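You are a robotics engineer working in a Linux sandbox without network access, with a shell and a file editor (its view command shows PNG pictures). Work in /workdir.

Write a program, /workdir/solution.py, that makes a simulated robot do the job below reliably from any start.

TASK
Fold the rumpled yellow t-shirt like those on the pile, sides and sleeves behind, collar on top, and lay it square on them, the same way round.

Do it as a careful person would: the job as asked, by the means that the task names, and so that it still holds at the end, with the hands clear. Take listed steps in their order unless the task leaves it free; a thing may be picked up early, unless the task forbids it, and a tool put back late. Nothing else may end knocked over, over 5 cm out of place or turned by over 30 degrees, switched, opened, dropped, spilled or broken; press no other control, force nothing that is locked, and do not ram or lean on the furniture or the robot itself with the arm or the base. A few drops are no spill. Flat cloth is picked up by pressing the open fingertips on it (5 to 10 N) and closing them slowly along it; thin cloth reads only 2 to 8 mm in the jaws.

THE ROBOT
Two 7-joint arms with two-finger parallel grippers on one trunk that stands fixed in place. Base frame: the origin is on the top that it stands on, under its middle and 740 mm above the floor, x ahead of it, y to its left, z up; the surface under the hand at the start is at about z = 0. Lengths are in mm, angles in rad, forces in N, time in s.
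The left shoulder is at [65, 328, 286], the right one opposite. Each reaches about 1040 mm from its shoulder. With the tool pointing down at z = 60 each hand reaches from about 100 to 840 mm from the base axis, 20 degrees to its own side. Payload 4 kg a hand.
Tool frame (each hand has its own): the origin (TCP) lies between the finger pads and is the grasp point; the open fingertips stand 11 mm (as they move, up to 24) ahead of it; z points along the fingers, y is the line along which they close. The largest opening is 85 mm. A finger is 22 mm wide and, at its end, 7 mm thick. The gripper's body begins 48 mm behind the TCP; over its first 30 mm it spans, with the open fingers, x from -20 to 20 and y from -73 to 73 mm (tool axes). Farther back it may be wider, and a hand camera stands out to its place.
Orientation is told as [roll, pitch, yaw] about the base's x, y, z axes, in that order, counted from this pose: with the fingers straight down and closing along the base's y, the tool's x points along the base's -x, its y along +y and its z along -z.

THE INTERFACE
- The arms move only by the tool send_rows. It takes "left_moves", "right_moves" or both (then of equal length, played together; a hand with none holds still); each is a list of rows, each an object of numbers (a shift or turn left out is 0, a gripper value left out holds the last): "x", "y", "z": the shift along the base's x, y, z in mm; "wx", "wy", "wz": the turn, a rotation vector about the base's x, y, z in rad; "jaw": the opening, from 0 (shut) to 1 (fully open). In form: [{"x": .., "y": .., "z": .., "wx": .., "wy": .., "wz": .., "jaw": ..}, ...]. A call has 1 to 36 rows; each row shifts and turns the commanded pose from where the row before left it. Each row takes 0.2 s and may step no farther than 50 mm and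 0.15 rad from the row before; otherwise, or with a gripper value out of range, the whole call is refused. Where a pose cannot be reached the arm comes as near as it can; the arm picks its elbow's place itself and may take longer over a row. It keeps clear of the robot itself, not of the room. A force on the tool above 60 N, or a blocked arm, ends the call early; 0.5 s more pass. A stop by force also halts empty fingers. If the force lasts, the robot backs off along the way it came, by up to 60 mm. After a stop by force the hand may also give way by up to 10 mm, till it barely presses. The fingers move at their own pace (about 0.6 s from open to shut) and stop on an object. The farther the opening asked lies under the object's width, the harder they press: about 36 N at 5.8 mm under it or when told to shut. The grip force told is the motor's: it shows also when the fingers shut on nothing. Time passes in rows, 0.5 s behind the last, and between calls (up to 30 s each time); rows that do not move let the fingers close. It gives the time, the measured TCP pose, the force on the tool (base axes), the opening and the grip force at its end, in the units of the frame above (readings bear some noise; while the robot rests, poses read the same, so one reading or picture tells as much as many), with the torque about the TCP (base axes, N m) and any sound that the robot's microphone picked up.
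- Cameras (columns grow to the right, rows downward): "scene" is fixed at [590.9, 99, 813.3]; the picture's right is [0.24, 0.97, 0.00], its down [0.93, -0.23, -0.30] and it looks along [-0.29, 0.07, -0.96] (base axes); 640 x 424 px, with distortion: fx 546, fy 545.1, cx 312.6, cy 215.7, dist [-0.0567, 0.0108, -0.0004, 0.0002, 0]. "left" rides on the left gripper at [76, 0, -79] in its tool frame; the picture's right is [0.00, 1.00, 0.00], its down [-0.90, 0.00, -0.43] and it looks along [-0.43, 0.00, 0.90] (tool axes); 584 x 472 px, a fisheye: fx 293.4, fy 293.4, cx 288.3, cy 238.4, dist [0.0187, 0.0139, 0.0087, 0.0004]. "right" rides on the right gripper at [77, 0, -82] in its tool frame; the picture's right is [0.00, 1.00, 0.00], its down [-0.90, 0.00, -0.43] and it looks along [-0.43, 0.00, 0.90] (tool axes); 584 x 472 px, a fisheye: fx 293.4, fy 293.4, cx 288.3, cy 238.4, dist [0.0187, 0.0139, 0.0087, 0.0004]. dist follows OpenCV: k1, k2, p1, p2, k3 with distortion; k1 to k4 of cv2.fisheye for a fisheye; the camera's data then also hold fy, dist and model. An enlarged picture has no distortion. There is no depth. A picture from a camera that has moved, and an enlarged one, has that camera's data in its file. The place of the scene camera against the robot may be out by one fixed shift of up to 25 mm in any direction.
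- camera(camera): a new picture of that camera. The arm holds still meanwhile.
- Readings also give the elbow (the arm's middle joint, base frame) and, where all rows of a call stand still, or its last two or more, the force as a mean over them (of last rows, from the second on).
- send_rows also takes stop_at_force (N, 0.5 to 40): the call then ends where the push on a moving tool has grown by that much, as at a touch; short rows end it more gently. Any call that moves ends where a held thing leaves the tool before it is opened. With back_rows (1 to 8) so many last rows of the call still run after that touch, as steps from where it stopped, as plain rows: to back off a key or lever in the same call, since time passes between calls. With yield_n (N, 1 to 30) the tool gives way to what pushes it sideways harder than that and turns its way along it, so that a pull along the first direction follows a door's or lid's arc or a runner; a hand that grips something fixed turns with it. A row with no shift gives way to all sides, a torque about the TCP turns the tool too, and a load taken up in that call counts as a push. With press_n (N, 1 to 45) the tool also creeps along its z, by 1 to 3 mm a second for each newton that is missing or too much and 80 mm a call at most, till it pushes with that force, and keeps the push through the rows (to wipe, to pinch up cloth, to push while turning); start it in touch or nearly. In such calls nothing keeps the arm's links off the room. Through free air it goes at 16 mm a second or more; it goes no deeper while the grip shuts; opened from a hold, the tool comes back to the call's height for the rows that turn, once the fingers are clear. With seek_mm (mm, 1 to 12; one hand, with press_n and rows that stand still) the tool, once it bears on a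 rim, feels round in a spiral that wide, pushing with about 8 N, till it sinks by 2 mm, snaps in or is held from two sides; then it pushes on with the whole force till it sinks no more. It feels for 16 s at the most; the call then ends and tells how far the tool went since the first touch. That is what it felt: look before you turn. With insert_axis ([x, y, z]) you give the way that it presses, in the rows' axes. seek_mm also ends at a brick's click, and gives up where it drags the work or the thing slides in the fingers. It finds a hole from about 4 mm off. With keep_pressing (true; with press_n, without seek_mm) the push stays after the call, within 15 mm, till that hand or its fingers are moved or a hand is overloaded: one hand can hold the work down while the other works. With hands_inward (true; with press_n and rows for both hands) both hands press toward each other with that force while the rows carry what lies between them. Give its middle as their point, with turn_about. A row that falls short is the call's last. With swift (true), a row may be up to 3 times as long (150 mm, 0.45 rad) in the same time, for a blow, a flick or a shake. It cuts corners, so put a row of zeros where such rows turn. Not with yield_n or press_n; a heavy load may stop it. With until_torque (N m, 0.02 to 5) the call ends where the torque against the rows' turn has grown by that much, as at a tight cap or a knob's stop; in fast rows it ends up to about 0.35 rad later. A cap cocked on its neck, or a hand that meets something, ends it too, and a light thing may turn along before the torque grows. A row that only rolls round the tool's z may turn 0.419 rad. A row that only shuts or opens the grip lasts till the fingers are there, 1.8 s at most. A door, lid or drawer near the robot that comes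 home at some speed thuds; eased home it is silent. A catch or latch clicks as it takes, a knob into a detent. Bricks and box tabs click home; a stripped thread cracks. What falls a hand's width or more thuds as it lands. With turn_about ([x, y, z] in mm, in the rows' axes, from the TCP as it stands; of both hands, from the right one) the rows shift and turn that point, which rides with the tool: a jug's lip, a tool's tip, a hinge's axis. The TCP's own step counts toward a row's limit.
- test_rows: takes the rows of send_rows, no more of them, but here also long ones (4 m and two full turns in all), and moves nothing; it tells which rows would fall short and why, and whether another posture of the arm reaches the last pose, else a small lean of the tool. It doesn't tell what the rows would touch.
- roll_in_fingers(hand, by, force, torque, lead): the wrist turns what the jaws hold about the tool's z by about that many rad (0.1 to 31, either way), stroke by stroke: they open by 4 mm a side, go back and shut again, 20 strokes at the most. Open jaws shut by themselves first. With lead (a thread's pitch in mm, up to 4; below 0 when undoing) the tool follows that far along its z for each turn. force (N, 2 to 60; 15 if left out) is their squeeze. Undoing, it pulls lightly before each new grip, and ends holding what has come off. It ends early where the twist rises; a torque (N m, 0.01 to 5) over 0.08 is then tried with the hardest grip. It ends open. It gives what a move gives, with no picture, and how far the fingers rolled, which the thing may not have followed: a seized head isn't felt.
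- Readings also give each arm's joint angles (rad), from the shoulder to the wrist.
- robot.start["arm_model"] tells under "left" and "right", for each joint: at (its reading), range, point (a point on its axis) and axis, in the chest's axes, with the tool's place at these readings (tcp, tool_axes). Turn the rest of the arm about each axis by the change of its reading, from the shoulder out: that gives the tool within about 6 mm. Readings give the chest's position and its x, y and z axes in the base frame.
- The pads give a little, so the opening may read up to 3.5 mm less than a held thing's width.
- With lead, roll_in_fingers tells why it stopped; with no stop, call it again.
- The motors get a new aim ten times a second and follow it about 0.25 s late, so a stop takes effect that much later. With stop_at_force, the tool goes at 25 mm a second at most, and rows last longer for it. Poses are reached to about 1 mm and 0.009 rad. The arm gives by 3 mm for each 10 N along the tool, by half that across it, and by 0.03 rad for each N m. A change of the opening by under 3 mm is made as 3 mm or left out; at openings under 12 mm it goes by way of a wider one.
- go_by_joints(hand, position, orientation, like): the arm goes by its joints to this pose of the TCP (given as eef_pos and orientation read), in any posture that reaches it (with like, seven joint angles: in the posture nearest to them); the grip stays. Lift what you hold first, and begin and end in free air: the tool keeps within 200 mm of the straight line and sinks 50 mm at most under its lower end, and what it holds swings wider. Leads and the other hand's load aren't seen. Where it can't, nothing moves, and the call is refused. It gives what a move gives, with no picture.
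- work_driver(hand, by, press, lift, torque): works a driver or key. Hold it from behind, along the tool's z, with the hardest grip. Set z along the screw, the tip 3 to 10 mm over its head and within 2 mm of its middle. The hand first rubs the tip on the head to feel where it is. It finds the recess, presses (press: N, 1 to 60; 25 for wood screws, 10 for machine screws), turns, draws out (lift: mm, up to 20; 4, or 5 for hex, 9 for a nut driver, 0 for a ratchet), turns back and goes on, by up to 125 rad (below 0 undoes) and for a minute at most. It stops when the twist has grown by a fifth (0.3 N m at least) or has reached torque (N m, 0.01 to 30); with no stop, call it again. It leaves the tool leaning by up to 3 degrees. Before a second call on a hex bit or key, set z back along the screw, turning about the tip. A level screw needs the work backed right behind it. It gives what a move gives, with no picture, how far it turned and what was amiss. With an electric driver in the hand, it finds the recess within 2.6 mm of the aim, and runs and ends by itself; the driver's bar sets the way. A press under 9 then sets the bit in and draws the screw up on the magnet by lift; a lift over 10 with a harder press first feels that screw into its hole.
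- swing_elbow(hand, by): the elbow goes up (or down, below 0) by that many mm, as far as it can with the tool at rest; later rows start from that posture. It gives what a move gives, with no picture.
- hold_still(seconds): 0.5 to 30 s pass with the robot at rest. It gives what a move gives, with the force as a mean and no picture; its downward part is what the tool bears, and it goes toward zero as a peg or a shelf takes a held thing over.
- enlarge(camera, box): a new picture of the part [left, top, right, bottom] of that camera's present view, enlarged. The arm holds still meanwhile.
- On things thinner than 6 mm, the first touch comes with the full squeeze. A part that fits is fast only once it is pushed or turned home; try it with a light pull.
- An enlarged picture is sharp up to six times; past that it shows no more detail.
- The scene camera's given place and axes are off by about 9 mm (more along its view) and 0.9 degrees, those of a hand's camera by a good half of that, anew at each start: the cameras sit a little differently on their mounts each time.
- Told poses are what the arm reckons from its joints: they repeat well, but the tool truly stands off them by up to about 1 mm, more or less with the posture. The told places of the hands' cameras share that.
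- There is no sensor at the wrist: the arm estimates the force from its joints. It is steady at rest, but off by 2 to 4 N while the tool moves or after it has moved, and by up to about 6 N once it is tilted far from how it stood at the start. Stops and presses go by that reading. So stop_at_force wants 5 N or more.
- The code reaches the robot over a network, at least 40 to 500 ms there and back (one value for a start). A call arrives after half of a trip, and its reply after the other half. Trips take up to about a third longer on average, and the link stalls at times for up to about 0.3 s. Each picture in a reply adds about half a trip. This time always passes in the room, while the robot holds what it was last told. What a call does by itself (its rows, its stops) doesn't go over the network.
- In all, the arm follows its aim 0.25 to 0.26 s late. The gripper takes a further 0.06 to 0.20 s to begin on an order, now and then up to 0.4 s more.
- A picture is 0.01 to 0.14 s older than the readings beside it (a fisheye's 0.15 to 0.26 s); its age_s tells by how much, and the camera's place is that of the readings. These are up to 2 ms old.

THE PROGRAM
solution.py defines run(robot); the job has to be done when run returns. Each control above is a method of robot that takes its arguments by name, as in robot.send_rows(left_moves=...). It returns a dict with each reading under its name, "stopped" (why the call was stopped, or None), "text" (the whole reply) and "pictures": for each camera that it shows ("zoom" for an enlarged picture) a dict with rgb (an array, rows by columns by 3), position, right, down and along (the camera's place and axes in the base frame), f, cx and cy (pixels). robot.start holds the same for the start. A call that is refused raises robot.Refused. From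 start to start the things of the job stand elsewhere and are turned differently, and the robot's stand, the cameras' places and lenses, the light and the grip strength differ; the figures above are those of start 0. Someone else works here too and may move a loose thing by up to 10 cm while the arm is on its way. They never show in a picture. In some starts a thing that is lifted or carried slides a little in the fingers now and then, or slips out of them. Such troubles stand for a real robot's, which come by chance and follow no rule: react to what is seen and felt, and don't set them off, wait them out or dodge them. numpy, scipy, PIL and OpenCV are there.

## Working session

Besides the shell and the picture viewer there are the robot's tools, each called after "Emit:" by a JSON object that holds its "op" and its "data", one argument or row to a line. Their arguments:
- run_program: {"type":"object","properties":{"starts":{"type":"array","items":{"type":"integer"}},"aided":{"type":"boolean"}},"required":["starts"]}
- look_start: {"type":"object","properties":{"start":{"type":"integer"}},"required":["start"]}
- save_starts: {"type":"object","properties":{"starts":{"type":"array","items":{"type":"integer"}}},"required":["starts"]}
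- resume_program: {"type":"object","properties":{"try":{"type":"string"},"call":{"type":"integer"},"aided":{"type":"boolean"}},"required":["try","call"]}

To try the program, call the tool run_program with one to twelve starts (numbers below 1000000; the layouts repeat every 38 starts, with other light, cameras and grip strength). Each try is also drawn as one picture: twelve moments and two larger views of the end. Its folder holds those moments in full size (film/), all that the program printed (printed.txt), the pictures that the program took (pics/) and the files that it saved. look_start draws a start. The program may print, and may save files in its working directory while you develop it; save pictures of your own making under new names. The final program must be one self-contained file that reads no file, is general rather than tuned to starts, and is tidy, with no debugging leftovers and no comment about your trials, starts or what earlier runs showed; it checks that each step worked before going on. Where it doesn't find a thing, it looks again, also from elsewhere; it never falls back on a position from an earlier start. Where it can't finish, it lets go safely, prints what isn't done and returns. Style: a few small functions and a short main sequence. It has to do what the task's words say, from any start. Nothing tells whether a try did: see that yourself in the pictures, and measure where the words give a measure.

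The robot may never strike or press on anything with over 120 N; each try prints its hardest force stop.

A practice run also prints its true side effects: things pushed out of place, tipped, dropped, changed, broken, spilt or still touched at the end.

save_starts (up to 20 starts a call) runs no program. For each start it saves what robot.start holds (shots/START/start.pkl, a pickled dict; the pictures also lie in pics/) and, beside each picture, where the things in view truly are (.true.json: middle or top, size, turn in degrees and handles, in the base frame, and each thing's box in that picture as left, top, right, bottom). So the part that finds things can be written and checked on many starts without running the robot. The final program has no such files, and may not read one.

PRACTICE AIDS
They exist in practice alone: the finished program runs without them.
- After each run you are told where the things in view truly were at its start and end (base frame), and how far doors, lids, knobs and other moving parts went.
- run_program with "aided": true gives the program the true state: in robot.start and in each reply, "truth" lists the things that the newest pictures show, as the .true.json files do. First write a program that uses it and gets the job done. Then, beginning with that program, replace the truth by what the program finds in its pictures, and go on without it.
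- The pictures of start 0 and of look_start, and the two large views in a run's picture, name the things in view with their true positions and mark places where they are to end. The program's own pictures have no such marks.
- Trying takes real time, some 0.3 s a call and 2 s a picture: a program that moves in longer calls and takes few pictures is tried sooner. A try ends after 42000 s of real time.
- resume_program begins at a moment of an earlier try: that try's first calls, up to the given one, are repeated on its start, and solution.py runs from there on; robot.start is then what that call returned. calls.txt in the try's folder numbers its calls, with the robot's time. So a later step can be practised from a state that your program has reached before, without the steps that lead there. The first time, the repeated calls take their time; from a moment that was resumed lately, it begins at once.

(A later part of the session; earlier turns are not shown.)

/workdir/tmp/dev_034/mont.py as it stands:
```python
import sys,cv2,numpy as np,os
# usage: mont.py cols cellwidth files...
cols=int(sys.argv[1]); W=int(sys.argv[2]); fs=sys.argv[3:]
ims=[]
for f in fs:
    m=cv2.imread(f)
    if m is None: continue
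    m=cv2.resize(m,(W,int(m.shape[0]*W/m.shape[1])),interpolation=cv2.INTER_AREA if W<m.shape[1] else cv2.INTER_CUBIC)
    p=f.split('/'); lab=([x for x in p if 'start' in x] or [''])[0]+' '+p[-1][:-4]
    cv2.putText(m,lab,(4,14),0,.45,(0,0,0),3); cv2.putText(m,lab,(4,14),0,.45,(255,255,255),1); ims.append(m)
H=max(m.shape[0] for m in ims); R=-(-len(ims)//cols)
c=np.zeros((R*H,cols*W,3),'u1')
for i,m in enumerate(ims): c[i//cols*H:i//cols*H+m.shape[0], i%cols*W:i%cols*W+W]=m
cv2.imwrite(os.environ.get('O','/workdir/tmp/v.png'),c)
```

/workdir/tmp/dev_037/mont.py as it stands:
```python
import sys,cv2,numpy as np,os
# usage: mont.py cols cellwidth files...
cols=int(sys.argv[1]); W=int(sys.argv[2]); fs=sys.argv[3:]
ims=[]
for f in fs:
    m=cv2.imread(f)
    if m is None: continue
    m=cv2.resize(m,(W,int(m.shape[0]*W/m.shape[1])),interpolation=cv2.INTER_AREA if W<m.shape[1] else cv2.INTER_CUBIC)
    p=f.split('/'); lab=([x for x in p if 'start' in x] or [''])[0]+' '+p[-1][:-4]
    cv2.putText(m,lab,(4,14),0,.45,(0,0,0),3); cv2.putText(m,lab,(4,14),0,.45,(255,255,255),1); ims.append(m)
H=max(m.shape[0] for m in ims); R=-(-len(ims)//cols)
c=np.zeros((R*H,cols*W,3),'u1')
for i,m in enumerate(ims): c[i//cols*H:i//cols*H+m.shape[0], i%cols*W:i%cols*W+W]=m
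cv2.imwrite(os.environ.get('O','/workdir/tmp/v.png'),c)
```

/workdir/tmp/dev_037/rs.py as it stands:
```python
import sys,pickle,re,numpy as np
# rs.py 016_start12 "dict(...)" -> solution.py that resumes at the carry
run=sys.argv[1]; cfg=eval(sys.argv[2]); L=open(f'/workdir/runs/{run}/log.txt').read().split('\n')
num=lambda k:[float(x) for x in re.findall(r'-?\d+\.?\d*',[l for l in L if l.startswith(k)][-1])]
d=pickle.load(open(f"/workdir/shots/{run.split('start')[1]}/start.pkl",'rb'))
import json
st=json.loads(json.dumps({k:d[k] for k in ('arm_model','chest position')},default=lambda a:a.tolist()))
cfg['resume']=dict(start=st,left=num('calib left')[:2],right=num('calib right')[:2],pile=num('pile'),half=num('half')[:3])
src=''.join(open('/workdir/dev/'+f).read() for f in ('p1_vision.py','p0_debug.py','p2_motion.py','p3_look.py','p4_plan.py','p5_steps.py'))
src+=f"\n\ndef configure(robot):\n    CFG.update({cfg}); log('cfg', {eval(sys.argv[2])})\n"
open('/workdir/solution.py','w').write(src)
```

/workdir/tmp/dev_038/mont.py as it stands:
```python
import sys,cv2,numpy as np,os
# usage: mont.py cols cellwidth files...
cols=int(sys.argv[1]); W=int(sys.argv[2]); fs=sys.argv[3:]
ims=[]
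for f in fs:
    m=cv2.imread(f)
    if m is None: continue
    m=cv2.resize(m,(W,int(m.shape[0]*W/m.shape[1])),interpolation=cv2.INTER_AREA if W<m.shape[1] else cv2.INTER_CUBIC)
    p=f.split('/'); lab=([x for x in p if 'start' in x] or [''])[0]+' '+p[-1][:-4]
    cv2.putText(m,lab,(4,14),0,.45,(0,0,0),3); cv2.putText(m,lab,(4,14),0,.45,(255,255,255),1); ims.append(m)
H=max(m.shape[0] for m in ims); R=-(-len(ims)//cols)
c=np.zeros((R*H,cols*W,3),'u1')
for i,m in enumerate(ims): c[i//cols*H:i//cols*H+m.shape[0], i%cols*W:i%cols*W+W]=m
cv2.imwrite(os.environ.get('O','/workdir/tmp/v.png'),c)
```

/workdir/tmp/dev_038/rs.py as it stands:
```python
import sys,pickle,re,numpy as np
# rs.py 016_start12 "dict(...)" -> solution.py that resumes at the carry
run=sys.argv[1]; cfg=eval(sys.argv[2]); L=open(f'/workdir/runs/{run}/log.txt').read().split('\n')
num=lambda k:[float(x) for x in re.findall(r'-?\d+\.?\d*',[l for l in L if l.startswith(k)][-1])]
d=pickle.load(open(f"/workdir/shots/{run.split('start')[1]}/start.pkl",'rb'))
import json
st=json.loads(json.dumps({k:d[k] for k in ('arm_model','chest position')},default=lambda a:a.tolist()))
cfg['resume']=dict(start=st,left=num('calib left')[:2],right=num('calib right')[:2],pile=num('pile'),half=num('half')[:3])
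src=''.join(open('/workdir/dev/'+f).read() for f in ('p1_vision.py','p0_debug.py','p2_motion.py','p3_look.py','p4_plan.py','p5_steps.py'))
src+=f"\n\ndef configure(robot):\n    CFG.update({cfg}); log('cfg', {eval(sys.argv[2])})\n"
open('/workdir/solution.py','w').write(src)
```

```bash
cd /workdir; sed -n 800,1183p solution.py
```

```text
        arms.move({h: arms.at(h, [0, 15 * arms.arm[h].side, 90]) for h in back})


def put_down(bench):
    """Let go after trouble. Cloth that hangs from a hand is first laid on the table, away from its edges."""
    arms = bench.arms
    for hand, other in (HANDS, HANDS[::-1]):
        if arms.holds(hand) and (arms.at(hand)[2] > 140 or bench.room(arms.at(hand)[:2]) < 0):
            let_go(arms, [other])
            start, end = (ahead(bench.site, share * bench.long)[:2] for share in (0.15, 0.5))
            arms.travel({hand: pose(start, 440, np.pi)})
            arms.move({hand: pose(end, 60, np.pi)})
    let_go(arms, HANDS)


def shift_cloth(bench, track, step=46, stroke=None, foresight=0, **pinching):
    """Pinch at the start of a track, follow it and let go. With foresight, the hands
    pinch with that share of the sideways lean that they need in the end, so as not to twist the cloth."""
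    paths = easiest(bench.arms, track)
    for path, across in zip(paths.values(), toward(track[..., 3].T)):
        lean = foresight * np.clip(path[-1, 4:6] @ across[-1], -0.8, 0.8)
        path[:4, 4:6] += lean * across[:4]
        path[0, 2] += 8 * abs(lean)
    pinch(bench, paths, toward(track[0, :, 3] - np.pi / 2), **pinching)
    follow(bench.arms, paths, step)
    let_go(bench.arms, paths, stroke)


def frame_between(grips):
    """The frame midway between two grips, with the second on its left."""
    return np.r_[grips.mean(0), heading(grips[1] - grips[0]) - np.pi / 2]


# ---------------------------------------------------------------- spreading the shirt out

LIFTS = 12


def far_corners(bench, shirt, third=False):
    """Grips at the two corners of the outline that lie farthest apart, and their outward directions.
    With third, the corner farthest off the line between them takes the place of the one nearer to it."""
    rim = shirt.outline
    found = corners(rim)
    found = found[(bench.room(rim[found]) > 0) & (abs(bench.pile.distance(rim[found])) > 30)]
    if len(found) < 2:
        raise Trouble('the shirt shows no corners')
    gaps = length(rim[found, None] - rim[None, found])
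    pair = found[list(np.unravel_index(np.argmax(gaps), gaps.shape))]
    if third:
        other = found[np.argmax(abs((rim[found] - rim[pair[0]]) @ left_of(rim[pair[1]] - rim[pair[0]])))]
        pair[np.argmin(length(rim[pair] - rim[other]))] = other
    outs = bends(rim)[1][pair]
    return rim[pair] - BITE * outs, outs


def sleeves(bench, shirt):
    """Grips at both sleeves and their outward directions; at far corners where a sleeve can't be got at."""
    rim = shirt.rim
    free = bench.clear(shirt.outline) & (rim[:, 0] > 110)
    tips = [np.argmax(np.where(free, side * rim[:, 1] + 0.2 * rim[:, 0], -np.inf)) for side in SIDES]
    if np.ptp(rim[tips, 1]) < 1.7 * bench.half:
        return far_corners(bench, shirt)
    outs = unit(OUTWARD + bends(rim)[1][tips])
    return shirt.point(rim[tips] - BITE * outs), turned(outs, shirt.place[2])


def hold_up(arms, span, **options):
    """Hold the shirt up in front of the robot; tells whether the hands got that far apart."""
    reached = arms.move({h: pose([450, arm.side * span / 2], 376, np.pi) for h, arm in arms.arm.items()}, **options)
    check_hold(arms, HANDS)
    return reached


def lift_taut(bench, grips, outs):
    """Lift the shirt by two grips and draw it taut between them; tells which hand took the first grip."""
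    arms = bench.arms
    wide = grips.mean(0) + unit(grips - grips.mean(0)) * max(length(grips[1] - grips[0]) / 2, 130)
    paths = easiest(arms, pose([grips, grips, wide], [[PINCH_HEIGHT], [106], [106]], heading(outs) + np.pi / 2))
    pinch(bench, paths, outs, steady=True)
    follow(arms, {h: path[:2] for h, path in paths.items()})
    arms.move({h: path[2] for h, path in paths.items()}, stop_at_force=10)
    check_hold(arms, HANDS)
    if arms.span() < 200:
        raise Trouble('the hands hold too little of the shirt between them')
    hold_up(arms, arms.span())
    if hold_up(arms, max(arms.span(), 340), stop_at_force=6):
        hold_up(arms, 500, step=2.3, stop_at_force=6)
    hold_up(arms, arms.span() - 22)
    return next(iter(paths))


def open_out(bench, shirt, grips, outs, again=False, turn_over=None):
    """Lift the shirt by two grips and lay it down, toward or away from the robot, so that the hem lies free.
    When it is done again, the held ends too are kept on the table, where the hands can get at them."""
    arms, first = bench.arms, lift_taut(bench, grips, outs)

    def laying(way, place):
        track = bench.open_track(np.array([450, 0, np.pi * (1 - way)]), arms.span(), place)
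        paths, cost = ways(arms, track)[way]
        return paths, cost + bench.regrip_cost(place) + again * excess(50 - bench.room(track[..., -1, :, :2]), 12).sum(-1)
    choices = range(1 + again) if turn_over is None else [int((first == 'right') != turn_over)]
    plans = [(way, bench.best_place(bench.hem_room, lambda place: laying(way, place)[1])) for way in choices]
    way, place = min(plans, key=lambda plan: laying(*plan)[1] + bench.hem_room(plan[1]))
    follow(arms, laying(way, place)[0])
    let_go(arms, HANDS)
    shirt.see(ahead(place, 0.35 * bench.long)[:2])


def take_off(bench, shirt):
    """Lift the shirt off the pile by its shoulders, so that it falls open, and lay it on the table."""
    pile = bench.pile
    start = np.r_[pile.middle + pile.up * 0.3 * pile.long, heading(pile.up)]
    run = 0.5 * bench.long

    def tracks(place):
        lay = shirt_lay(0.92 * bench.long, run, 0, 40)
        return [carrying(OUTWARD * 68, ONWARD, ahead(start, 0, turn), ahead(place, run), lay) for turn in (0, np.pi)]
    place = bench.best_place(bench.hem_room, lambda place: np.minimum(*(awkward(bench.arms, t) for t in tracks(place))))
    best = min(tracks(place), key=lambda track: awkward(bench.arms, track))
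    if awkward(bench.arms, best[1:]) > TOO_AWKWARD:
        raise OutOfReach('it lies there too far off to be taken back')
    shift_cloth(bench, best)
    shirt.see(place[:2])


def lay_out(bench, shirt):
    """Take the hem's corners and lay the shirt at the site; tells whether the hands can do that from here."""
    bench.check_pile(shirt)
    arms, rim = bench.arms, shirt.rim
    tips = rim[[np.argmax(np.where(rim[:, 0] < 100, side * rim[:, 1] - rim[:, 0], -np.inf)) for side in SIDES]]
    grips = shirt.point(tips - NIP * unit(OUTWARD - ONWARD))
    track = bench.hem_track(frame_between(grips), bench.site, length(grips[1] - grips[0]) + 4)
    if awkward(arms, track) > awkward(arms, bench.hem_track(bench.site, bench.site)) + 25:
        return False
    shift_cloth(bench, track)
    shirt.see(ahead(bench.site, 0.45 * bench.long)[:2])
    return True


def shoulders(bench, shirt):
    """How far from the hem the shoulders lie; it is reckoned where they hang over the table's edge."""
    if bench.room(shirt.point([[shirt.ends(y)[1], y] for y in (-55, 55)])).max() < 12:
        return 1.03 * bench.long
    return shirt.rim[:, 0].max()


def square_hem(bench, shirt, give):
    """Whether an end of the shirt lies square and, to within that share, as wide as the hem should be."""
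    fill = shirt.find_hem(2 * bench.half, bench.room)
    return fill > 0.88 and abs(np.ptp(shirt.edges(90)) / (2 * bench.half) - 1) < give


def flatten(bench, shirt):
    """Lay the shirt out by its hem, if that lies free; tells whether it then lies flat at the site."""
    for _ in range(2):
        if not (square_hem(bench, shirt, 0.12) and lay_out(bench, shirt)):
            break
        if square_hem(bench, shirt, 0.06) and shoulders(bench, shirt) > 0.95 * bench.long:
            return True
    return False


def spread(bench, shirt):
    """Get the shirt to lie flat and face down at the site, changing the grips where the same ones don't help."""
    for attempt in range(LIFTS):
        try:
            if bench.pile.distance(shirt.middle) < -30:
                take_off(bench, shirt)
            elif flatten(bench, shirt):
                if not shirt.shows_print():
                    return
                open_out(bench, shirt, *sleeves(bench, shirt), turn_over=True)
            elif shirt.find_hem(2 * bench.half, bench.room) > 0.86 and attempt % 4 < 3:
                open_out(bench, shirt, *sleeves(bench, shirt), again=True, turn_over=False)
            else:
                open_out(bench, shirt, *far_corners(bench, shirt, attempt > 0 and attempt % 2 == 0), again=attempt > 0)
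        except Trouble as why:
            put_down(bench)
            shirt.see()
    raise Trouble('the shirt does not come to lie flat')


# ---------------------------------------------------------------- folding and stacking

BODY = np.arange(40.0, 221, 20)


def edge_grip(bench, shirt, side, line, upper, slope):
    """A grip on the upper or lower half, in the shirt's frame, where it lies beyond a line; and its outward direction."""
    along, beyond = shirt.rim[:, 0], side * shirt.rim[:, 1] - line
    free = bench.clear(shirt.outline) & (beyond > 11) & (along > 28)
    free &= along > 0.5 * bench.long if upper else along < 0.45 * bench.long
    if not free.any():
        return None
    best = np.argmax(np.where(free, beyond + slope * along * (beyond[free].max() > BITE), -np.inf))
    out = unit([0, side] + upper * bends(shirt.rim)[1][best])
    return shirt.rim[best] - min(BITE - 3, beyond[best] + 6) * out, out


def fold(bench, shirt, grips, ends, outs, land, stroke, pull=0.0):
    """Fold the cloth from grips over to ends, both in the shirt's frame, and stroke on over it by a length and a rise.
    With a pull, a higher arch first draws the shirt back by that much."""
    track = folding(grips, ends, outs, land)
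    if pull:
        track[0, :, 0] += pull
        track[2, :, 0] -= 15
        track[2, :, 2] = length(ends - grips) / 2
        track, shirt.place = np.delete(track, 1, 0), ahead(shirt.place, -pull)
    onward = turned(unit((ends - grips).sum(0)), shirt.place[2])
    shift_cloth(bench, placed(track, shirt.place), steady=True, stroke=np.r_[stroke[0] * onward, stroke[1]])


def fold_side(bench, shirt, side, levels=BODY):
    """Fold one side with its sleeve on to the back, and tuck in what still sticks out."""
    line, other = bench.pile.width / 2 + 2, int(side < 0)
    before = np.array([shirt.edges(level)[other] for level in levels])
    for _ in range(3):
        edge = np.clip(np.median([side * shirt.edges(level)[1 - other] for level in levels]), line, line + 8)
        found = [g for upper in (False, True) if (g := edge_grip(bench, shirt, side, edge, upper, 0.5 * upper - 0.2))]
        if not found:
            return
        grips, outs = np.array(found).swapaxes(0, 1)
        crease = line - np.interp(grips[:, 0] / bench.long, [0.1, 0.7], [3, 0])
        ends = np.column_stack([grips[:, 0], side * np.minimum(2 * crease - side * grips[:, 1], side * grips[:, 1] - 25)])
        land = np.where((grips[:, 0] < 0.45 * bench.long) & (levels is BODY), 10, 20)
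        try:
            fold(bench, shirt, grips, ends, outs, land, (36, 16))
        except Trouble as why:
            let_go(bench.arms, HANDS)
        shirt.see()
        shirt.align(levels, [shirt.edges(level)[other] for level in levels] - before)


def centre(bench, shirt):
    """Set the frame's x on the flat shirt's middle line, through the body and, where it shows, the neck."""
    shirt.align(BODY, [shirt.edges(level).mean() for level in BODY])
    rim = shirt.rim
    if shoulders(bench, shirt) == rim[:, 0].max():
        neck = rim[[np.argmax(np.where(abs(rim[:, 1] - 55 * side) < 40, rim[:, 0], 0)) for side in SIDES]].mean(0)
        shirt.align([*BODY, *[neck[0]] * 5], [*0 * BODY, *[neck[1]] * 5])


def fold_sides(bench, shirt):
    """Fold both sides in, so that the shirt is as wide as the pile."""
    centre(bench, shirt)
    for side in SIDES:
        fold_side(bench, shirt, side)
    too_wide = np.ptp([shirt.edges(level) for level in BODY], axis=1) - bench.pile.width
    if too_wide.max() > 35 or too_wide[-1] < -25:
        raise Trouble('the sides did not fold to the width of the pile')


def fold_half(bench, shirt):
    """Fold the hem up to the shoulders, so that the shirt is as long as the pile; what hangs off the table is pulled up."""
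    levels = np.linspace(40, min(shirt.ends(0)[1] - 50, 340), 12)
    shirt.align(levels, np.clip([shirt.edges(level) for level in levels], -110, 110).mean(1))
    across = SIDES * (bench.pile.width / 2 - INSET)
    grips = np.array([[shirt.ends(y)[0] + BITE, y] for y in across])
    top = shoulders(bench, shirt)
    crease = top - bench.pile.long
    pull = 0
    while pull < 200 and bench.room(shirt.point([[top - 12 - pull, y] for y in across])).min() <= 0:
        pull += 10
    ends = np.column_stack([[2 * crease - BITE - 28] * 2, across])
    fold(bench, shirt, grips, ends, -ONWARD, 26, (50, 10), pull)
    shirt.see(shirt.point([crease + bench.pile.long / 2, 0]), 10)
    shirt.place = ahead(shirt.place, shirt.ends(0)[0])


def tidy(bench, shirt):
    """Tuck in what sticks out at the packet's sides; a packet of even width may only have shifted."""
    edges = np.array([shirt.edges(level) for level in 0.75 * BODY])
    if np.ptp(edges, axis=1).max() < bench.pile.width + 22:
        shirt.align(0.75 * BODY, edges.mean(1))
    for side in SIDES:
        fold_side(bench, shirt, side, BODY / 2)
    if np.any(abs(np.ptp(shirt.rim, axis=0) - [bench.pile.long, bench.pile.width + 10]) > 35):
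        raise Trouble('the shirt did not fold to the size of the pile')


def stack(bench, shirt):
    """Take the packet by its fold and lay it face up on the pile."""
    bench.check_pile(shirt)
    on_pile = bench.pile.distance(shirt.middle) < 0
    across = np.arange(-60, 61, 15)
    slope, crease = np.polyfit(across, [shirt.ends(y)[0] for y in across], 1)
    long = bench.pile.long if on_pile else shirt.rim[:, 0].max() - crease
    right, left = np.median([shirt.edges(crease + share * long) for share in (0.15, 0.3, 0.45, 0.6, 0.75)], 0)
    start = np.r_[shirt.point([crease, (right + left) / 2]), shirt.place[2] - np.arctan(slope) / 2]
    track = bench.packet_track(start, (long, left - right), on_pile)
    if awkward(bench.arms, track[1:]) > TOO_AWKWARD:
        track = track.mean(1, keepdims=True)
    if awkward(bench.arms, track[1:]) > TOO_AWKWARD:
        raise OutOfReach('it is folded, but the pile is out of reach')
    shift_cloth(bench, track, jaw=0.5, thickness=3, step=30, stroke=np.r_[-45 * bench.pile.up, 8], foresight=0.6)


def sticking_out(bench, shirt):
    """How far a loose part juts from the sides of the stacked shirt."""
    rim = shirt.local(outline(shirt_patch(shirt.pics, bench.pile.top + 8, bench.arms.table)))
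    reaches = [side * rim[(side * rim[:, 1] > 50) & (abs(rim[:, 0]) < 90), 1] for side in SIDES]
    return max(reach.max() - np.percentile(reach, 60) if len(reach) else np.inf for reach in reaches)


def inspect(bench, shirt):
    """Check that the stacked shirt is neat; tells by how much its worst edge is off the pile's."""
    pile = bench.pile
    shirt.see(pile.middle, pile.top + np.array([4, 26]))
    shirt.place = np.r_[pile.middle, heading(pile.up)]
    sides = np.median([shirt.edges(level) for level in range(-70, 61, 10)], 0)
    ends = np.array([np.median([shirt.ends(y)[0] for y in (-60, 0, 60)]), shirt.rim[:, 0].max()])
    fill = area(shirt.mask) / np.prod(cv2.minAreaRect(shirt.rim.astype('f4'))[1])
    around = bench.arms.table & (abs(pile.distance(GRID) - 100) < 65)
    if area(pile_patch(shirt.pics, pile.top / 2, around)) > 2000:
        raise Trouble('the pile has been moved from under the shirt')
    if abs(np.ptp(sides) - pile.width) > 28 or sticking_out(bench, shirt) > 18 or fill < 0.83:
        raise Trouble('the shirt on the pile is not neat')
    return max(*abs(sides - SIDES * pile.width / 2), *abs(ends - SIDES * pile.long / 2))


# ---------------------------------------------------------------- the job

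ROUNDS = 3


def persist(step, bench, shirt):
    """Do a step; after a pinch that missed, look again and repeat it."""
    for _ in range(2):
        with suppress(Missed):
            return step(bench, shirt)
        let_go(bench.arms, HANDS)
        shirt.see(z=4 + bench.floor(shirt.middle))
    step(bench, shirt)


def fold_and_stack(bench, shirt):
    """The whole job, from however the shirt lies."""
    shirt.see()
    spread(bench, shirt)
    fold_sides(bench, shirt)
    persist(fold_half, bench, shirt)
    tidy(bench, shirt)
    for _ in range(3):
        persist(stack, bench, shirt)
        if inspect(bench, shirt) < 24:
            return
    raise Trouble('the shirt does not lie square on the pile')


def survey(arms):
    """Find the shirt, the pile and the table's edges."""
    arms.camera_error = dict.fromkeys(HANDS, np.zeros(6))
    shirt = Shirt(arms)
    turned_pics = [pic for hand in HANDS for pic in look_turned(arms, hand, shirt.middle)]
    pics = [pic for spot in SURVEY for pic in look(arms, spot)]
    arms.camera_error = camera_errors(turned_pics + pics)
    pics = [corrected(pic, arms.camera_error[pic['hand']]) for pic in pics]
    room = table_room(pics, arms.posts)
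    arms.table = room > 0
    seen = pile_patch(pics, 30, arms.table)
    bench = Bench(arms, room, Pile(arms, GRID[seen].mean(0) if seen.any() else SURVEY[0]))
    return bench, shirt


def run(robot):
    arms = Arms(robot)
    arms.unwind()
    bench = None
    for _ in range(ROUNDS):
        try:
            if not bench:
                bench, shirt = survey(arms)
            fold_and_stack(bench, shirt)
            arms.travel({})
            return
        except (Trouble, robot.Refused) as why:
            trouble = why
            if bench:
                put_down(bench)
        except OutOfReach as why:
            trouble = why
            break
    arms.travel({})
    print(f'Not done: the shirt does not lie neatly folded on the pile ({trouble}).')
```

```bash
cd /workdir; cat dev/x_far.py; cat dev/rs.py; cat tmp/rv.sh; cat tmp/judge.py
```

```text
def resumed(robot):
    R = CFG['resume']; robot.start.update(R['start']); arms = Arms(robot)
    for h in HANDS: arms.camera_error[h] = np.array(R[h])
    b = Bench.__new__(Bench); b.arms = arms; b.room_map = np.full(SHAPE, 500.); b.pile = arms.pile = p = Pile.__new__(Pile); arms.table = b.room_map > 0
    p.middle = np.array(R['pile'][:2]); p.width, p.long, p.top = R['pile'][2:5]; p.up = toward(np.radians(R['pile'][5])); b.check_pile = lambda s: 0
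    b.half, b.long = 0.85 * p.width, 1.92 * p.long
    s = Shirt.__new__(Shirt); s.arms = arms; s.place = np.array(R['half']) / [1, 1, 57.3]; s.see(s.point([320, 0]), 10); s.place = ahead(s.place, s.ends(0)[0])
    try:
        tidy(b, s)
        globals()[CFG.get('how', 'stack')](b, s)
        inspect(b, s)
    except Exception:
        log('CRASH', __import__('traceback').format_exc())


def camera_z(path):
    return path[:, 2] + turn_of(path).apply([-76, 0, 103])[:, 2]


def far_paths(bench, start, long, width):
    arms, pile = bench.arms, bench.pile
    far = np.sign(left_of(-pile.up) @ pile.middle)
    grips = OUTWARD * (width / 2 - CFG.get('inset', INSET)) + [0, -far * CFG.get('near', 16)]
    end = ahead(np.r_[pile.middle - CFG.get('short', 6) * far * left_of(-pile.up), heading(-pile.up)], long / 2 - TAB + CFG.get('shift', 22))
    paths = easiest(arms, carrying(grips, -ONWARD, ahead(start, NIP), end, packet_lay(long - TAB, pile.top)))
    for hand, path in paths.items():
        arm = arms.arm[hand]
        across = toward(np.linspace(start[2], start[2] + wrap(end[2] - start[2]), 4)[[0, 0, 1, 2, 3]] + np.pi / 2)
        lean = np.clip(0.6 * path[-1, 4:6] @ across[-1], -CFG.get('fore', 0.48), CFG.get('fore', 0.48))
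        path[:4, 4:6] += lean * across[:4]; path[0, 2] += 8 * abs(lean)
    fine = {h: arms.arm[h].within_reach(between(p[5:-1], p[6:], np.linspace(0, 1, 21)[1:])) for h, p in paths.items()}
    ok = np.all([(arms.arm[h].shortfall(p) < CFG.get('margin', 8)).ravel() & (camera_z(p.reshape(-1, 7)) > 30) for h, p in fine.items()], 0)
    i, j = divmod(np.flatnonzero(ok)[-1], 20)
    rest = paths['right'][5 + i:]
    paths = {h: np.vstack([p[:6 + i], fine[h][i, j]]) for h, p in paths.items()}
    return {**paths, 'rest': rest}


def measure(shirt):
    across = np.arange(-60, 61, 15)
    slope, crease = np.polyfit(across, [shirt.ends(y)[0] for y in across], 1)
    long = shirt.rim[:, 0].max() - crease
    right, left = np.median([shirt.edges(crease + share * long) for share in (0.15, 0.3, 0.45, 0.6, 0.75)], 0)
    return np.r_[shirt.point([crease, (right + left) / 2]), shirt.place[2] - np.arctan(slope) / 2], long, left - right


def snap(arms, tag):
    _N[0] += 1
    for c in ('scene', *HANDS):
        cv2.imwrite(f'q{_N[0]:02d}_{tag}_{c}.png', arms.robot.camera(camera=c)['pictures'][c]['rgb'][..., ::-1])


def far_a(bench, shirt):
    arms = bench.arms
    paths = far_paths(bench, *measure(shirt)); log('paths', *[(h, p.round(2).tolist()) for h, p in paths.items()])
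    rest = paths.pop('rest')
    pinch(bench, paths, ONWARD, jaw=0.5, thickness=3)
    follow(arms, paths, 30); snap(arms, 'down')
    let_go(arms, ['left'])
    follow(arms, {'right': rest}, 30)
    let_go(arms, ['right'], np.r_[-45 * bench.pile.up, 8])
import sys,pickle,re,json,numpy as np
# rs.py 037_start328 "dict(...)" -> solution.py that resumes at the carry
run=sys.argv[1]; cfg=eval(sys.argv[2]); L=open(f'/workdir/runs/{run}/log.txt').read().split('\n')
num=lambda k,i=0:[float(x) for x in re.findall(r'-?\d+\.?\d*',[l for l in L if l.startswith(k)][i])]
s=int(run.split('start')[1]); import os
d=pickle.load(open(f"/workdir/shots/{s if os.path.exists(f'/workdir/shots/{s}') else s%38}/start.pkl",'rb'))
st=json.loads(json.dumps({k:d[k] for k in ('arm_model','chest position')},default=lambda a:a.tolist()))
cfg['resume']=dict(start=st,left=num('calib')[1:7],right=num('calib')[7:13],pile=num('pile',1),half=num('half')[:3])
src=''.join(open('/workdir/dev/'+f).read() for f in ('p1_vision.py','p0_debug.py','p2_motion.py','p3_look.py','p4_plan.py','p5_steps.py','x_far.py'))
src+=f"\n\ndef configure(robot):\n    CFG.update({cfg}); log('cfg', {eval(sys.argv[2])})\n"
open('/workdir/solution.py','w').write(src)
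cd /workdir; d=$(ls -d runs/* | tail -1); date; grep -A12 -E "^(paths|carry)" $d/log.txt | grep -E "pinch|follow|let_go|reach" | cut -c1-200; python3 - $d <<'P'
import sys,re,numpy as np
L=open(sys.argv[1]+'/log.txt').read(); S=open(sys.argv[1]+'/solution.py').read(); p=eval(re.search(r"'pile': (\[.*?\])",S).group(1))
m=re.findall(r'TRUE end name=yellow t-shirt centre=(\[.*?\]) corners=(\[\[.*?\]\]) top_z=(\S+) own_corners=(\[\[.*?\]\]) lies_open=(\S+) neck=(\[.*?\])',L)
c,k,tz,own,op,n=(np.array(eval(x)) for x in m[-1]); a=np.radians(p[5]); R=np.array([[np.cos(a),np.sin(a),0],[-np.sin(a),np.cos(a),0],[0,0,1]]); f=lambda v:((v-[*p[:2],0])@R.T).round().astype(int)
k=f(k); k=k[np.lexsort((k[:,1]>0,k[:,0]>0))]; print('corners',k.tolist(),'neck',f(n),'centre',f(c),'top',tz,'open',op,'own',f(own).tolist(),re.findall(r'^end .*',L,re.M))
P
python3 dev/mont.py 4 400 $d/z_end1.png $d/z_side1.png $(ls $d/q*_left.png $d/q*_right.png 2>/dev/null)
# judge.py RUN : the stacked shirt against the pile's true rectangle, from the program's own pictures
import sys; from rg import *
from multiprocessing import Pool
def true_pile(s):
    for n in range(s%38,340,38):
        for f in glob.glob(f'/workdir/shots/{n}/pics/*.true.json'):
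            d=json.load(open(f))
            for t in (d if isinstance(d,list) else next(v for v in d.values() if isinstance(v,list))):
                if 'green' in t['name']: return t
def one(run):
    M=NEW; s=int(run.split('start')[1]); P=load(run); k=next(i for i in range(len(P)) if P[i]['hand']==P[i+1]['hand']=='left')
    E=M.camera_errors([full(M,p) for p in P[k:k+4]]+[p for i in range(k+4,k+12,2) for p in two(M,P,i)])
    t=true_pile(s); p=M.Pile.__new__(M.Pile); p.width,p.long=189,229
    if t: p.middle=np.array(t['centre'][:2]); p.up=M.toward(np.radians(next(v for k,v in t.items() if k in('yaw','turn','turned','yaw_deg'))+90.))
    else: p.middle=np.array([{13:877.,24:977.}[s%38],-187]); p.up=M.toward(np.radians(91.))
    pics=two(M,P,len(P)-2,E=E); sh=M.Shirt.__new__(M.Shirt); sh.pics=pics; sh.mask=M.shirt_patch(pics,np.array([46,66]),p.distance(M.GRID)<100); sh.outline=M.outline(sh.mask); sh.place=np.r_[p.middle,M.heading(p.up)]
    sides=np.median([sh.edges(l) for l in range(-70,61,10)],0); ends=np.array([np.median([sh.ends(y)[0] for y in(-60,0,60)]),sh.rim[:,0].max()])
    b=types.SimpleNamespace(pile=types.SimpleNamespace(top=42),arms=types.SimpleNamespace(table=p.distance(M.GRID)<100))
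    txt='%d L%d size %3.0f x %3.0f | edges off: sides %3.0f %3.0f fold %3.0f collar %3.0f | worst point outside %3.0f | loose %2.0f'%(s,s%38,np.ptp(sides),np.ptp(ends),*(sides-[-94.5,94.5]),*(ends-[-114.5,114.5]),p.distance(sh.outline).max(),M.sticking_out(b,sh))
    g=np.stack(np.meshgrid(np.arange(170,-170,-.9),np.arange(150,-150,-.9),indexing='ij'),-1); W=np.dstack([sh.point(g),np.full(g.shape[:2],62)])
    pic=min(pics,key=lambda q:M.length(q['position'][:2]-p.middle)); im=cv2.remap(pic['rgb'],*M.project(pic,W),cv2.INTER_CUBIC)[...,::-1].copy()
    cv2.rectangle(im,(int((150-94.5)/.9),int((170-114.5)/.9)),(int((150+94.5)/.9),int((170+114.5)/.9)),(255,0,255),1); cv2.putText(im,str(s),(3,16),0,.6,(0,0,0),2)
    return txt,im
exec(''.join(open('/workdir/dev/'+f).read() for f in('p4_plan.py','p5_steps.py')),NEW.__dict__)
runs=sorted((d.split('/')[-1] for d in glob.glob(f'/workdir/runs/{sys.argv[1]}_start*')),key=lambda d:int(d.split('start')[1]))
with Pool(2) as pool: R=pool.map(one,runs)
print(*[r[0] for r in R],sep='\n'); sheet([r[1] for r in R],4)
```

```bash
cd /workdir; ls runs | tail -20; d=runs/039_start328; ls $d; python3 dev/mont.py 3 520 $d/z_end1.png $d/z_side1.png $(ls $d/q*_left.png $d/q*_right.png $d/q*_scene.png 2>/dev/null); grep -E "^(paths|pinch|follow|let_go|end)" $d/log.txt | cut -c1-1500; cat tmp/l24b.py; cat dev/p0_debug.py
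```

```text
037_start320
037_start325
037_start328
037_start329
037_start55
037_start89
038_start412
038_start413
038_start414
038_start415
038_start416
038_start417
038_start418
038_start419
038_start420
038_start421
038_start422
038_start423
039_start328
040_start328
calls.txt
d01_resumed.png
d04_inspect.png
film
film.png
log.txt
pics
printed.txt
q02_down_left.png
q02_down_right.png
q02_down_scene.png
q03_left_left.png
q03_left_right.png
q03_left_scene.png
solution.py
z_end1.png
z_side1.png
paths ('left', [[431.72, -50.73, 8.84, -1.1, 0.22, -0.43, 0.0], [431.72, -50.73, 268.2, -1.05, 0.22, -0.43, 0.0], [578.68, -53.68, 268.2, -0.72, 0.49, -0.16, 0.0], [733.57, -63.55, 268.2, -0.33, 0.99, -0.02, 0.0], [898.42, -76.85, 253.2, 0.06, 1.02, 0.09, 0.0], [899.66, -98.81, 221.2, 0.06, 1.03, 0.05, 0.0], [903.97, -175.57, 176.32, 0.06, 1.17, -0.12, 0.0], [907.05, -230.29, 116.31, 0.06, 1.4, -0.35, 0.0]]) ('right', [[481.46, -149.45, 8.84, 2.04, 0.22, -0.43, 0.0], [481.46, -149.45, 268.2, 2.04, 0.22, -0.43, 0.0], [661.98, -126.35, 268.2, 2.42, 0.49, -0.16, 0.0], [838.13, -99.43, 268.2, 2.81, 0.82, 0.29, 0.0], [1008.79, -70.64, 253.2, 3.2, 0.96, 0.87, 0.0], [1010.03, -92.6, 221.2, 3.2, 0.94, 0.84, 0.0], [1014.35, -169.36, 176.32, 3.2, 0.93, 0.76, 0.0], [1017.42, -224.08, 116.31, 3.2, 0.97, 0.71, 0.0]]) ('rest', [[1014.35, -169.36, 176.32, 3.2, 0.93, 0.76, 0.0], [1019.08, -253.55, 84.0, 3.2, 0.99, 0.68, 0.0], [1020.65, -281.5, 60.0, 3.2, 1.01, 0.65, 0.0]])
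end [-62.65, 91.07] [-113.63, 114.87] loose 26.05 fill 0.73
exec(open('l24.py').read().split("if __name__")[0]); exec(open('/workdir/dev/x_far.py').read())
CFG.update(eval(sys.argv[1]))
print(camera_z(np.array([[852.6,-298.9,60,.19,1.28,-.51,0],[829.11, -287.27, 60.0, 0.06, 1.13, -0.34, 0.0]])))
for h,P in globals()[sys.argv[2]](b,np.array([477,-105,-2.665]),229,180).items(): print(h); print(np.c_[P[:,:4],P[:,4:6]@p.up,P[:,4:6]@left_of(p.up),arms.arm.get(h,arms.arm["right"]).shortfall(P),camera_z(P)])
import time as _time  #D
_T0 = _time.time(); _N = [0]; _E = [0]; CFG = {}  #D
def log(*a):  #D
    with open('log.txt', 'a') as f: print(*[np.round(x, 2).tolist() if isinstance(x, (np.ndarray, float)) else x for x in a], file=f)  #D
def show(name, pic, mask=None, marks=(), z=4):  #D
    im = from_above(pic, pic['rgb'], z, cv2.INTER_LINEAR)[..., ::-1].copy()  #D
    if mask is not None: cv2.drawContours(im, cv2.findContours(mask.astype('u1'), cv2.RETR_EXTERNAL, cv2.CHAIN_APPROX_NONE)[0], -1, (255, 0, 0), 1)  #D
    for m in marks: cv2.circle(im, tuple(int(v) for v in ((np.array(m)[:2] - ORIGIN) / CELL)[::-1]), 3, (0, 0, 255), -1)  #D
    c = np.argwhere(mask).mean(0).astype(int) if mask is not None and mask.any() else np.array([330, 400])  #D
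    im = np.pad(im, ((160, 160), (160, 160), (0, 0)))[c[0]:c[0] + 320, c[1]:c[1] + 320][::-1, ::-1]  #D
    _N[0] += 1; cv2.imwrite(f'd{_N[0]:02d}_{name}.png', im)  #D
def truth(tag, r):  #D
    for t in r.get('truth', []):  #D
        log('   TRUE', tag, *[f'{k}={v}' for k, v in t.items() if k not in ('box', 'tilt')])  #D
def show_bench(b, pics):  #D
    im = np.zeros((*SHAPE, 3), 'u1')  #D
    for p in pics[::-1]:  #D
        ok = from_above(p, p['labels'], 0) > 0; im[ok] = from_above(p, p['rgb'], 0, cv2.INTER_LINEAR)[ok][..., ::-1]  #D
    im[abs(b.room_map) < 3] = (0, 0, 255); im[abs(b.pile.distance(GRID)) < 2] = (255, 0, 255)  #D
    h = np.array([[0, 158], [262, 158], [270, 205], [385, 160], [428, 60], [412, 0.]]); h = turned(np.vstack([h, (h * [1, -1])[::-1]]), b.site[2]) + b.site[:2]  #D
    cv2.polylines(im, [((h - ORIGIN) / CELL)[:, ::-1].astype('i4')], True, (255, 0, 0), 2)  #D
    _N[0] += 1; cv2.imwrite(f'd{_N[0]:02d}_bench.png', im[60:700, 80:720][::-1, ::-1])  #D
def end_pictures(arms, pile):  #D
    pic = arms.picture('left'); u, v = project(pic, np.r_[pile.middle, pile.top][None]); r = pic['f'] * 170 / length(pic['position'] - np.r_[pile.middle, 50])  #D
    box = [int(max(0, u[0] - r)), int(max(0, v[0] - r)), int(min(583, u[0] + r)), int(min(471, v[0] + r))]  #D
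    _E[0] += 1; cv2.imwrite(f'z_end{_E[0]}.png', arms.robot.enlarge(camera='left', box=box)['pictures']['zoom']['rgb'][..., ::-1])  #D
    out = unit(pile.middle - arms.arm['right'].foot); side = left_of(pile.up); side = side * np.sign(side @ out); d = unit(side + 0.4 * out)  #D
    if arms.travel({'right': pose(pile.middle - 240 * d, 70, heading(d) + np.pi, 1.1 * d, 1)}):  #D
        pic = arms.picture('right'); u, v = project(pic, np.r_[pile.middle, pile.top][None]); r = pic['f'] * 160 / length(pic['position'] - np.r_[pile.middle, 50])  #D
        box = [int(max(0, u[0] - r)), int(max(0, v[0] - r * 0.55)), int(min(583, u[0] + r)), int(min(471, v[0] + r * 0.55))]  #D
        cv2.imwrite(f'z_side{_E[0]}.png', arms.robot.enlarge(camera='right', box=box)['pictures']['zoom']['rgb'][..., ::-1])  #D
    arms.travel({})  #D
VARIANTS = [{}]  #D
def configure(robot):  #D
    CFG.update(VARIANTS[variant(robot) % len(VARIANTS)]); log('cfg', CFG)  #D
def resumed(robot):  #D
    R = CFG['resume']; robot.start.update(R['start']); arms = Arms(robot)  #D
    for h in HANDS: arms.camera_error[h] = np.array(R[h])  #D
    b = Bench.__new__(Bench); b.arms = arms; b.room_map = np.full(SHAPE, 500.); b.pile = arms.pile = p = Pile.__new__(Pile)  #D
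    p.middle = np.array(R['pile'][:2]); p.width, p.long, p.top = R['pile'][2:5]; p.up = toward(np.radians(R['pile'][5])); b.check_pile = lambda s: 0  #D
    s = Shirt.__new__(Shirt); s.arms = arms; s.place = np.array(R['half']) / [1, 1, 57.3]; s.see(s.point([320, 0]), 10); s.place = ahead(s.place, s.ends(0)[0])  #D
    stack(b, s)  #D
    with suppress(Trouble): inspect(b, s)  #D
def probe(arms, tag, paths):  #D
    a, b = (arms.at(h)[:3] for h in paths); f = frame_between(np.array([a[:2], b[:2]])); r = arms.robot.camera(camera='scene'); _N[0] += 1  #D
    cv2.imwrite(f'p{_N[0]:02d}_{tag}.png', r['pictures']['scene']['rgb'][..., ::-1]); T = [t for t in r.get('truth', []) if 'yellow' in t['name']]  #D
    if CFG['probe'] > 1: [cv2.imwrite(f'q{_N[0]:02d}_{tag}_{h}.png', arms.robot.camera(camera=h)['pictures'][h]['rgb'][..., ::-1]) for h in HANDS]  #D
    if not T: T = [t for t in arms.robot.camera(camera='left').get('truth', []) if 'yellow' in t['name']]  #D
    for t in T: log('probe', tag, 'hands z', a[2], b[2], *[[*turned(np.array(p[:2]) - f[:2], -f[2]).round().astype(int).tolist(), int(p[2])] for p in [*t['own_corners'], t['neck'], t['centre']]])  #D
def probed(bench, paths, stroke):  #D
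    arms = bench.arms; probe(arms, 'pinched', paths)  #D
    for tag, i, j in (('lifted', 0, 2), ('over', 1, 5), ('touch', 4, 6), ('mid', 5, 7), ('down', 6, 9)):  #D
        follow(arms, {h: p[i:j] for h, p in paths.items()}, 30); probe(arms, tag, paths)  #D
    let_go(arms, paths, stroke); probe(arms, 'free', paths)  #D
```

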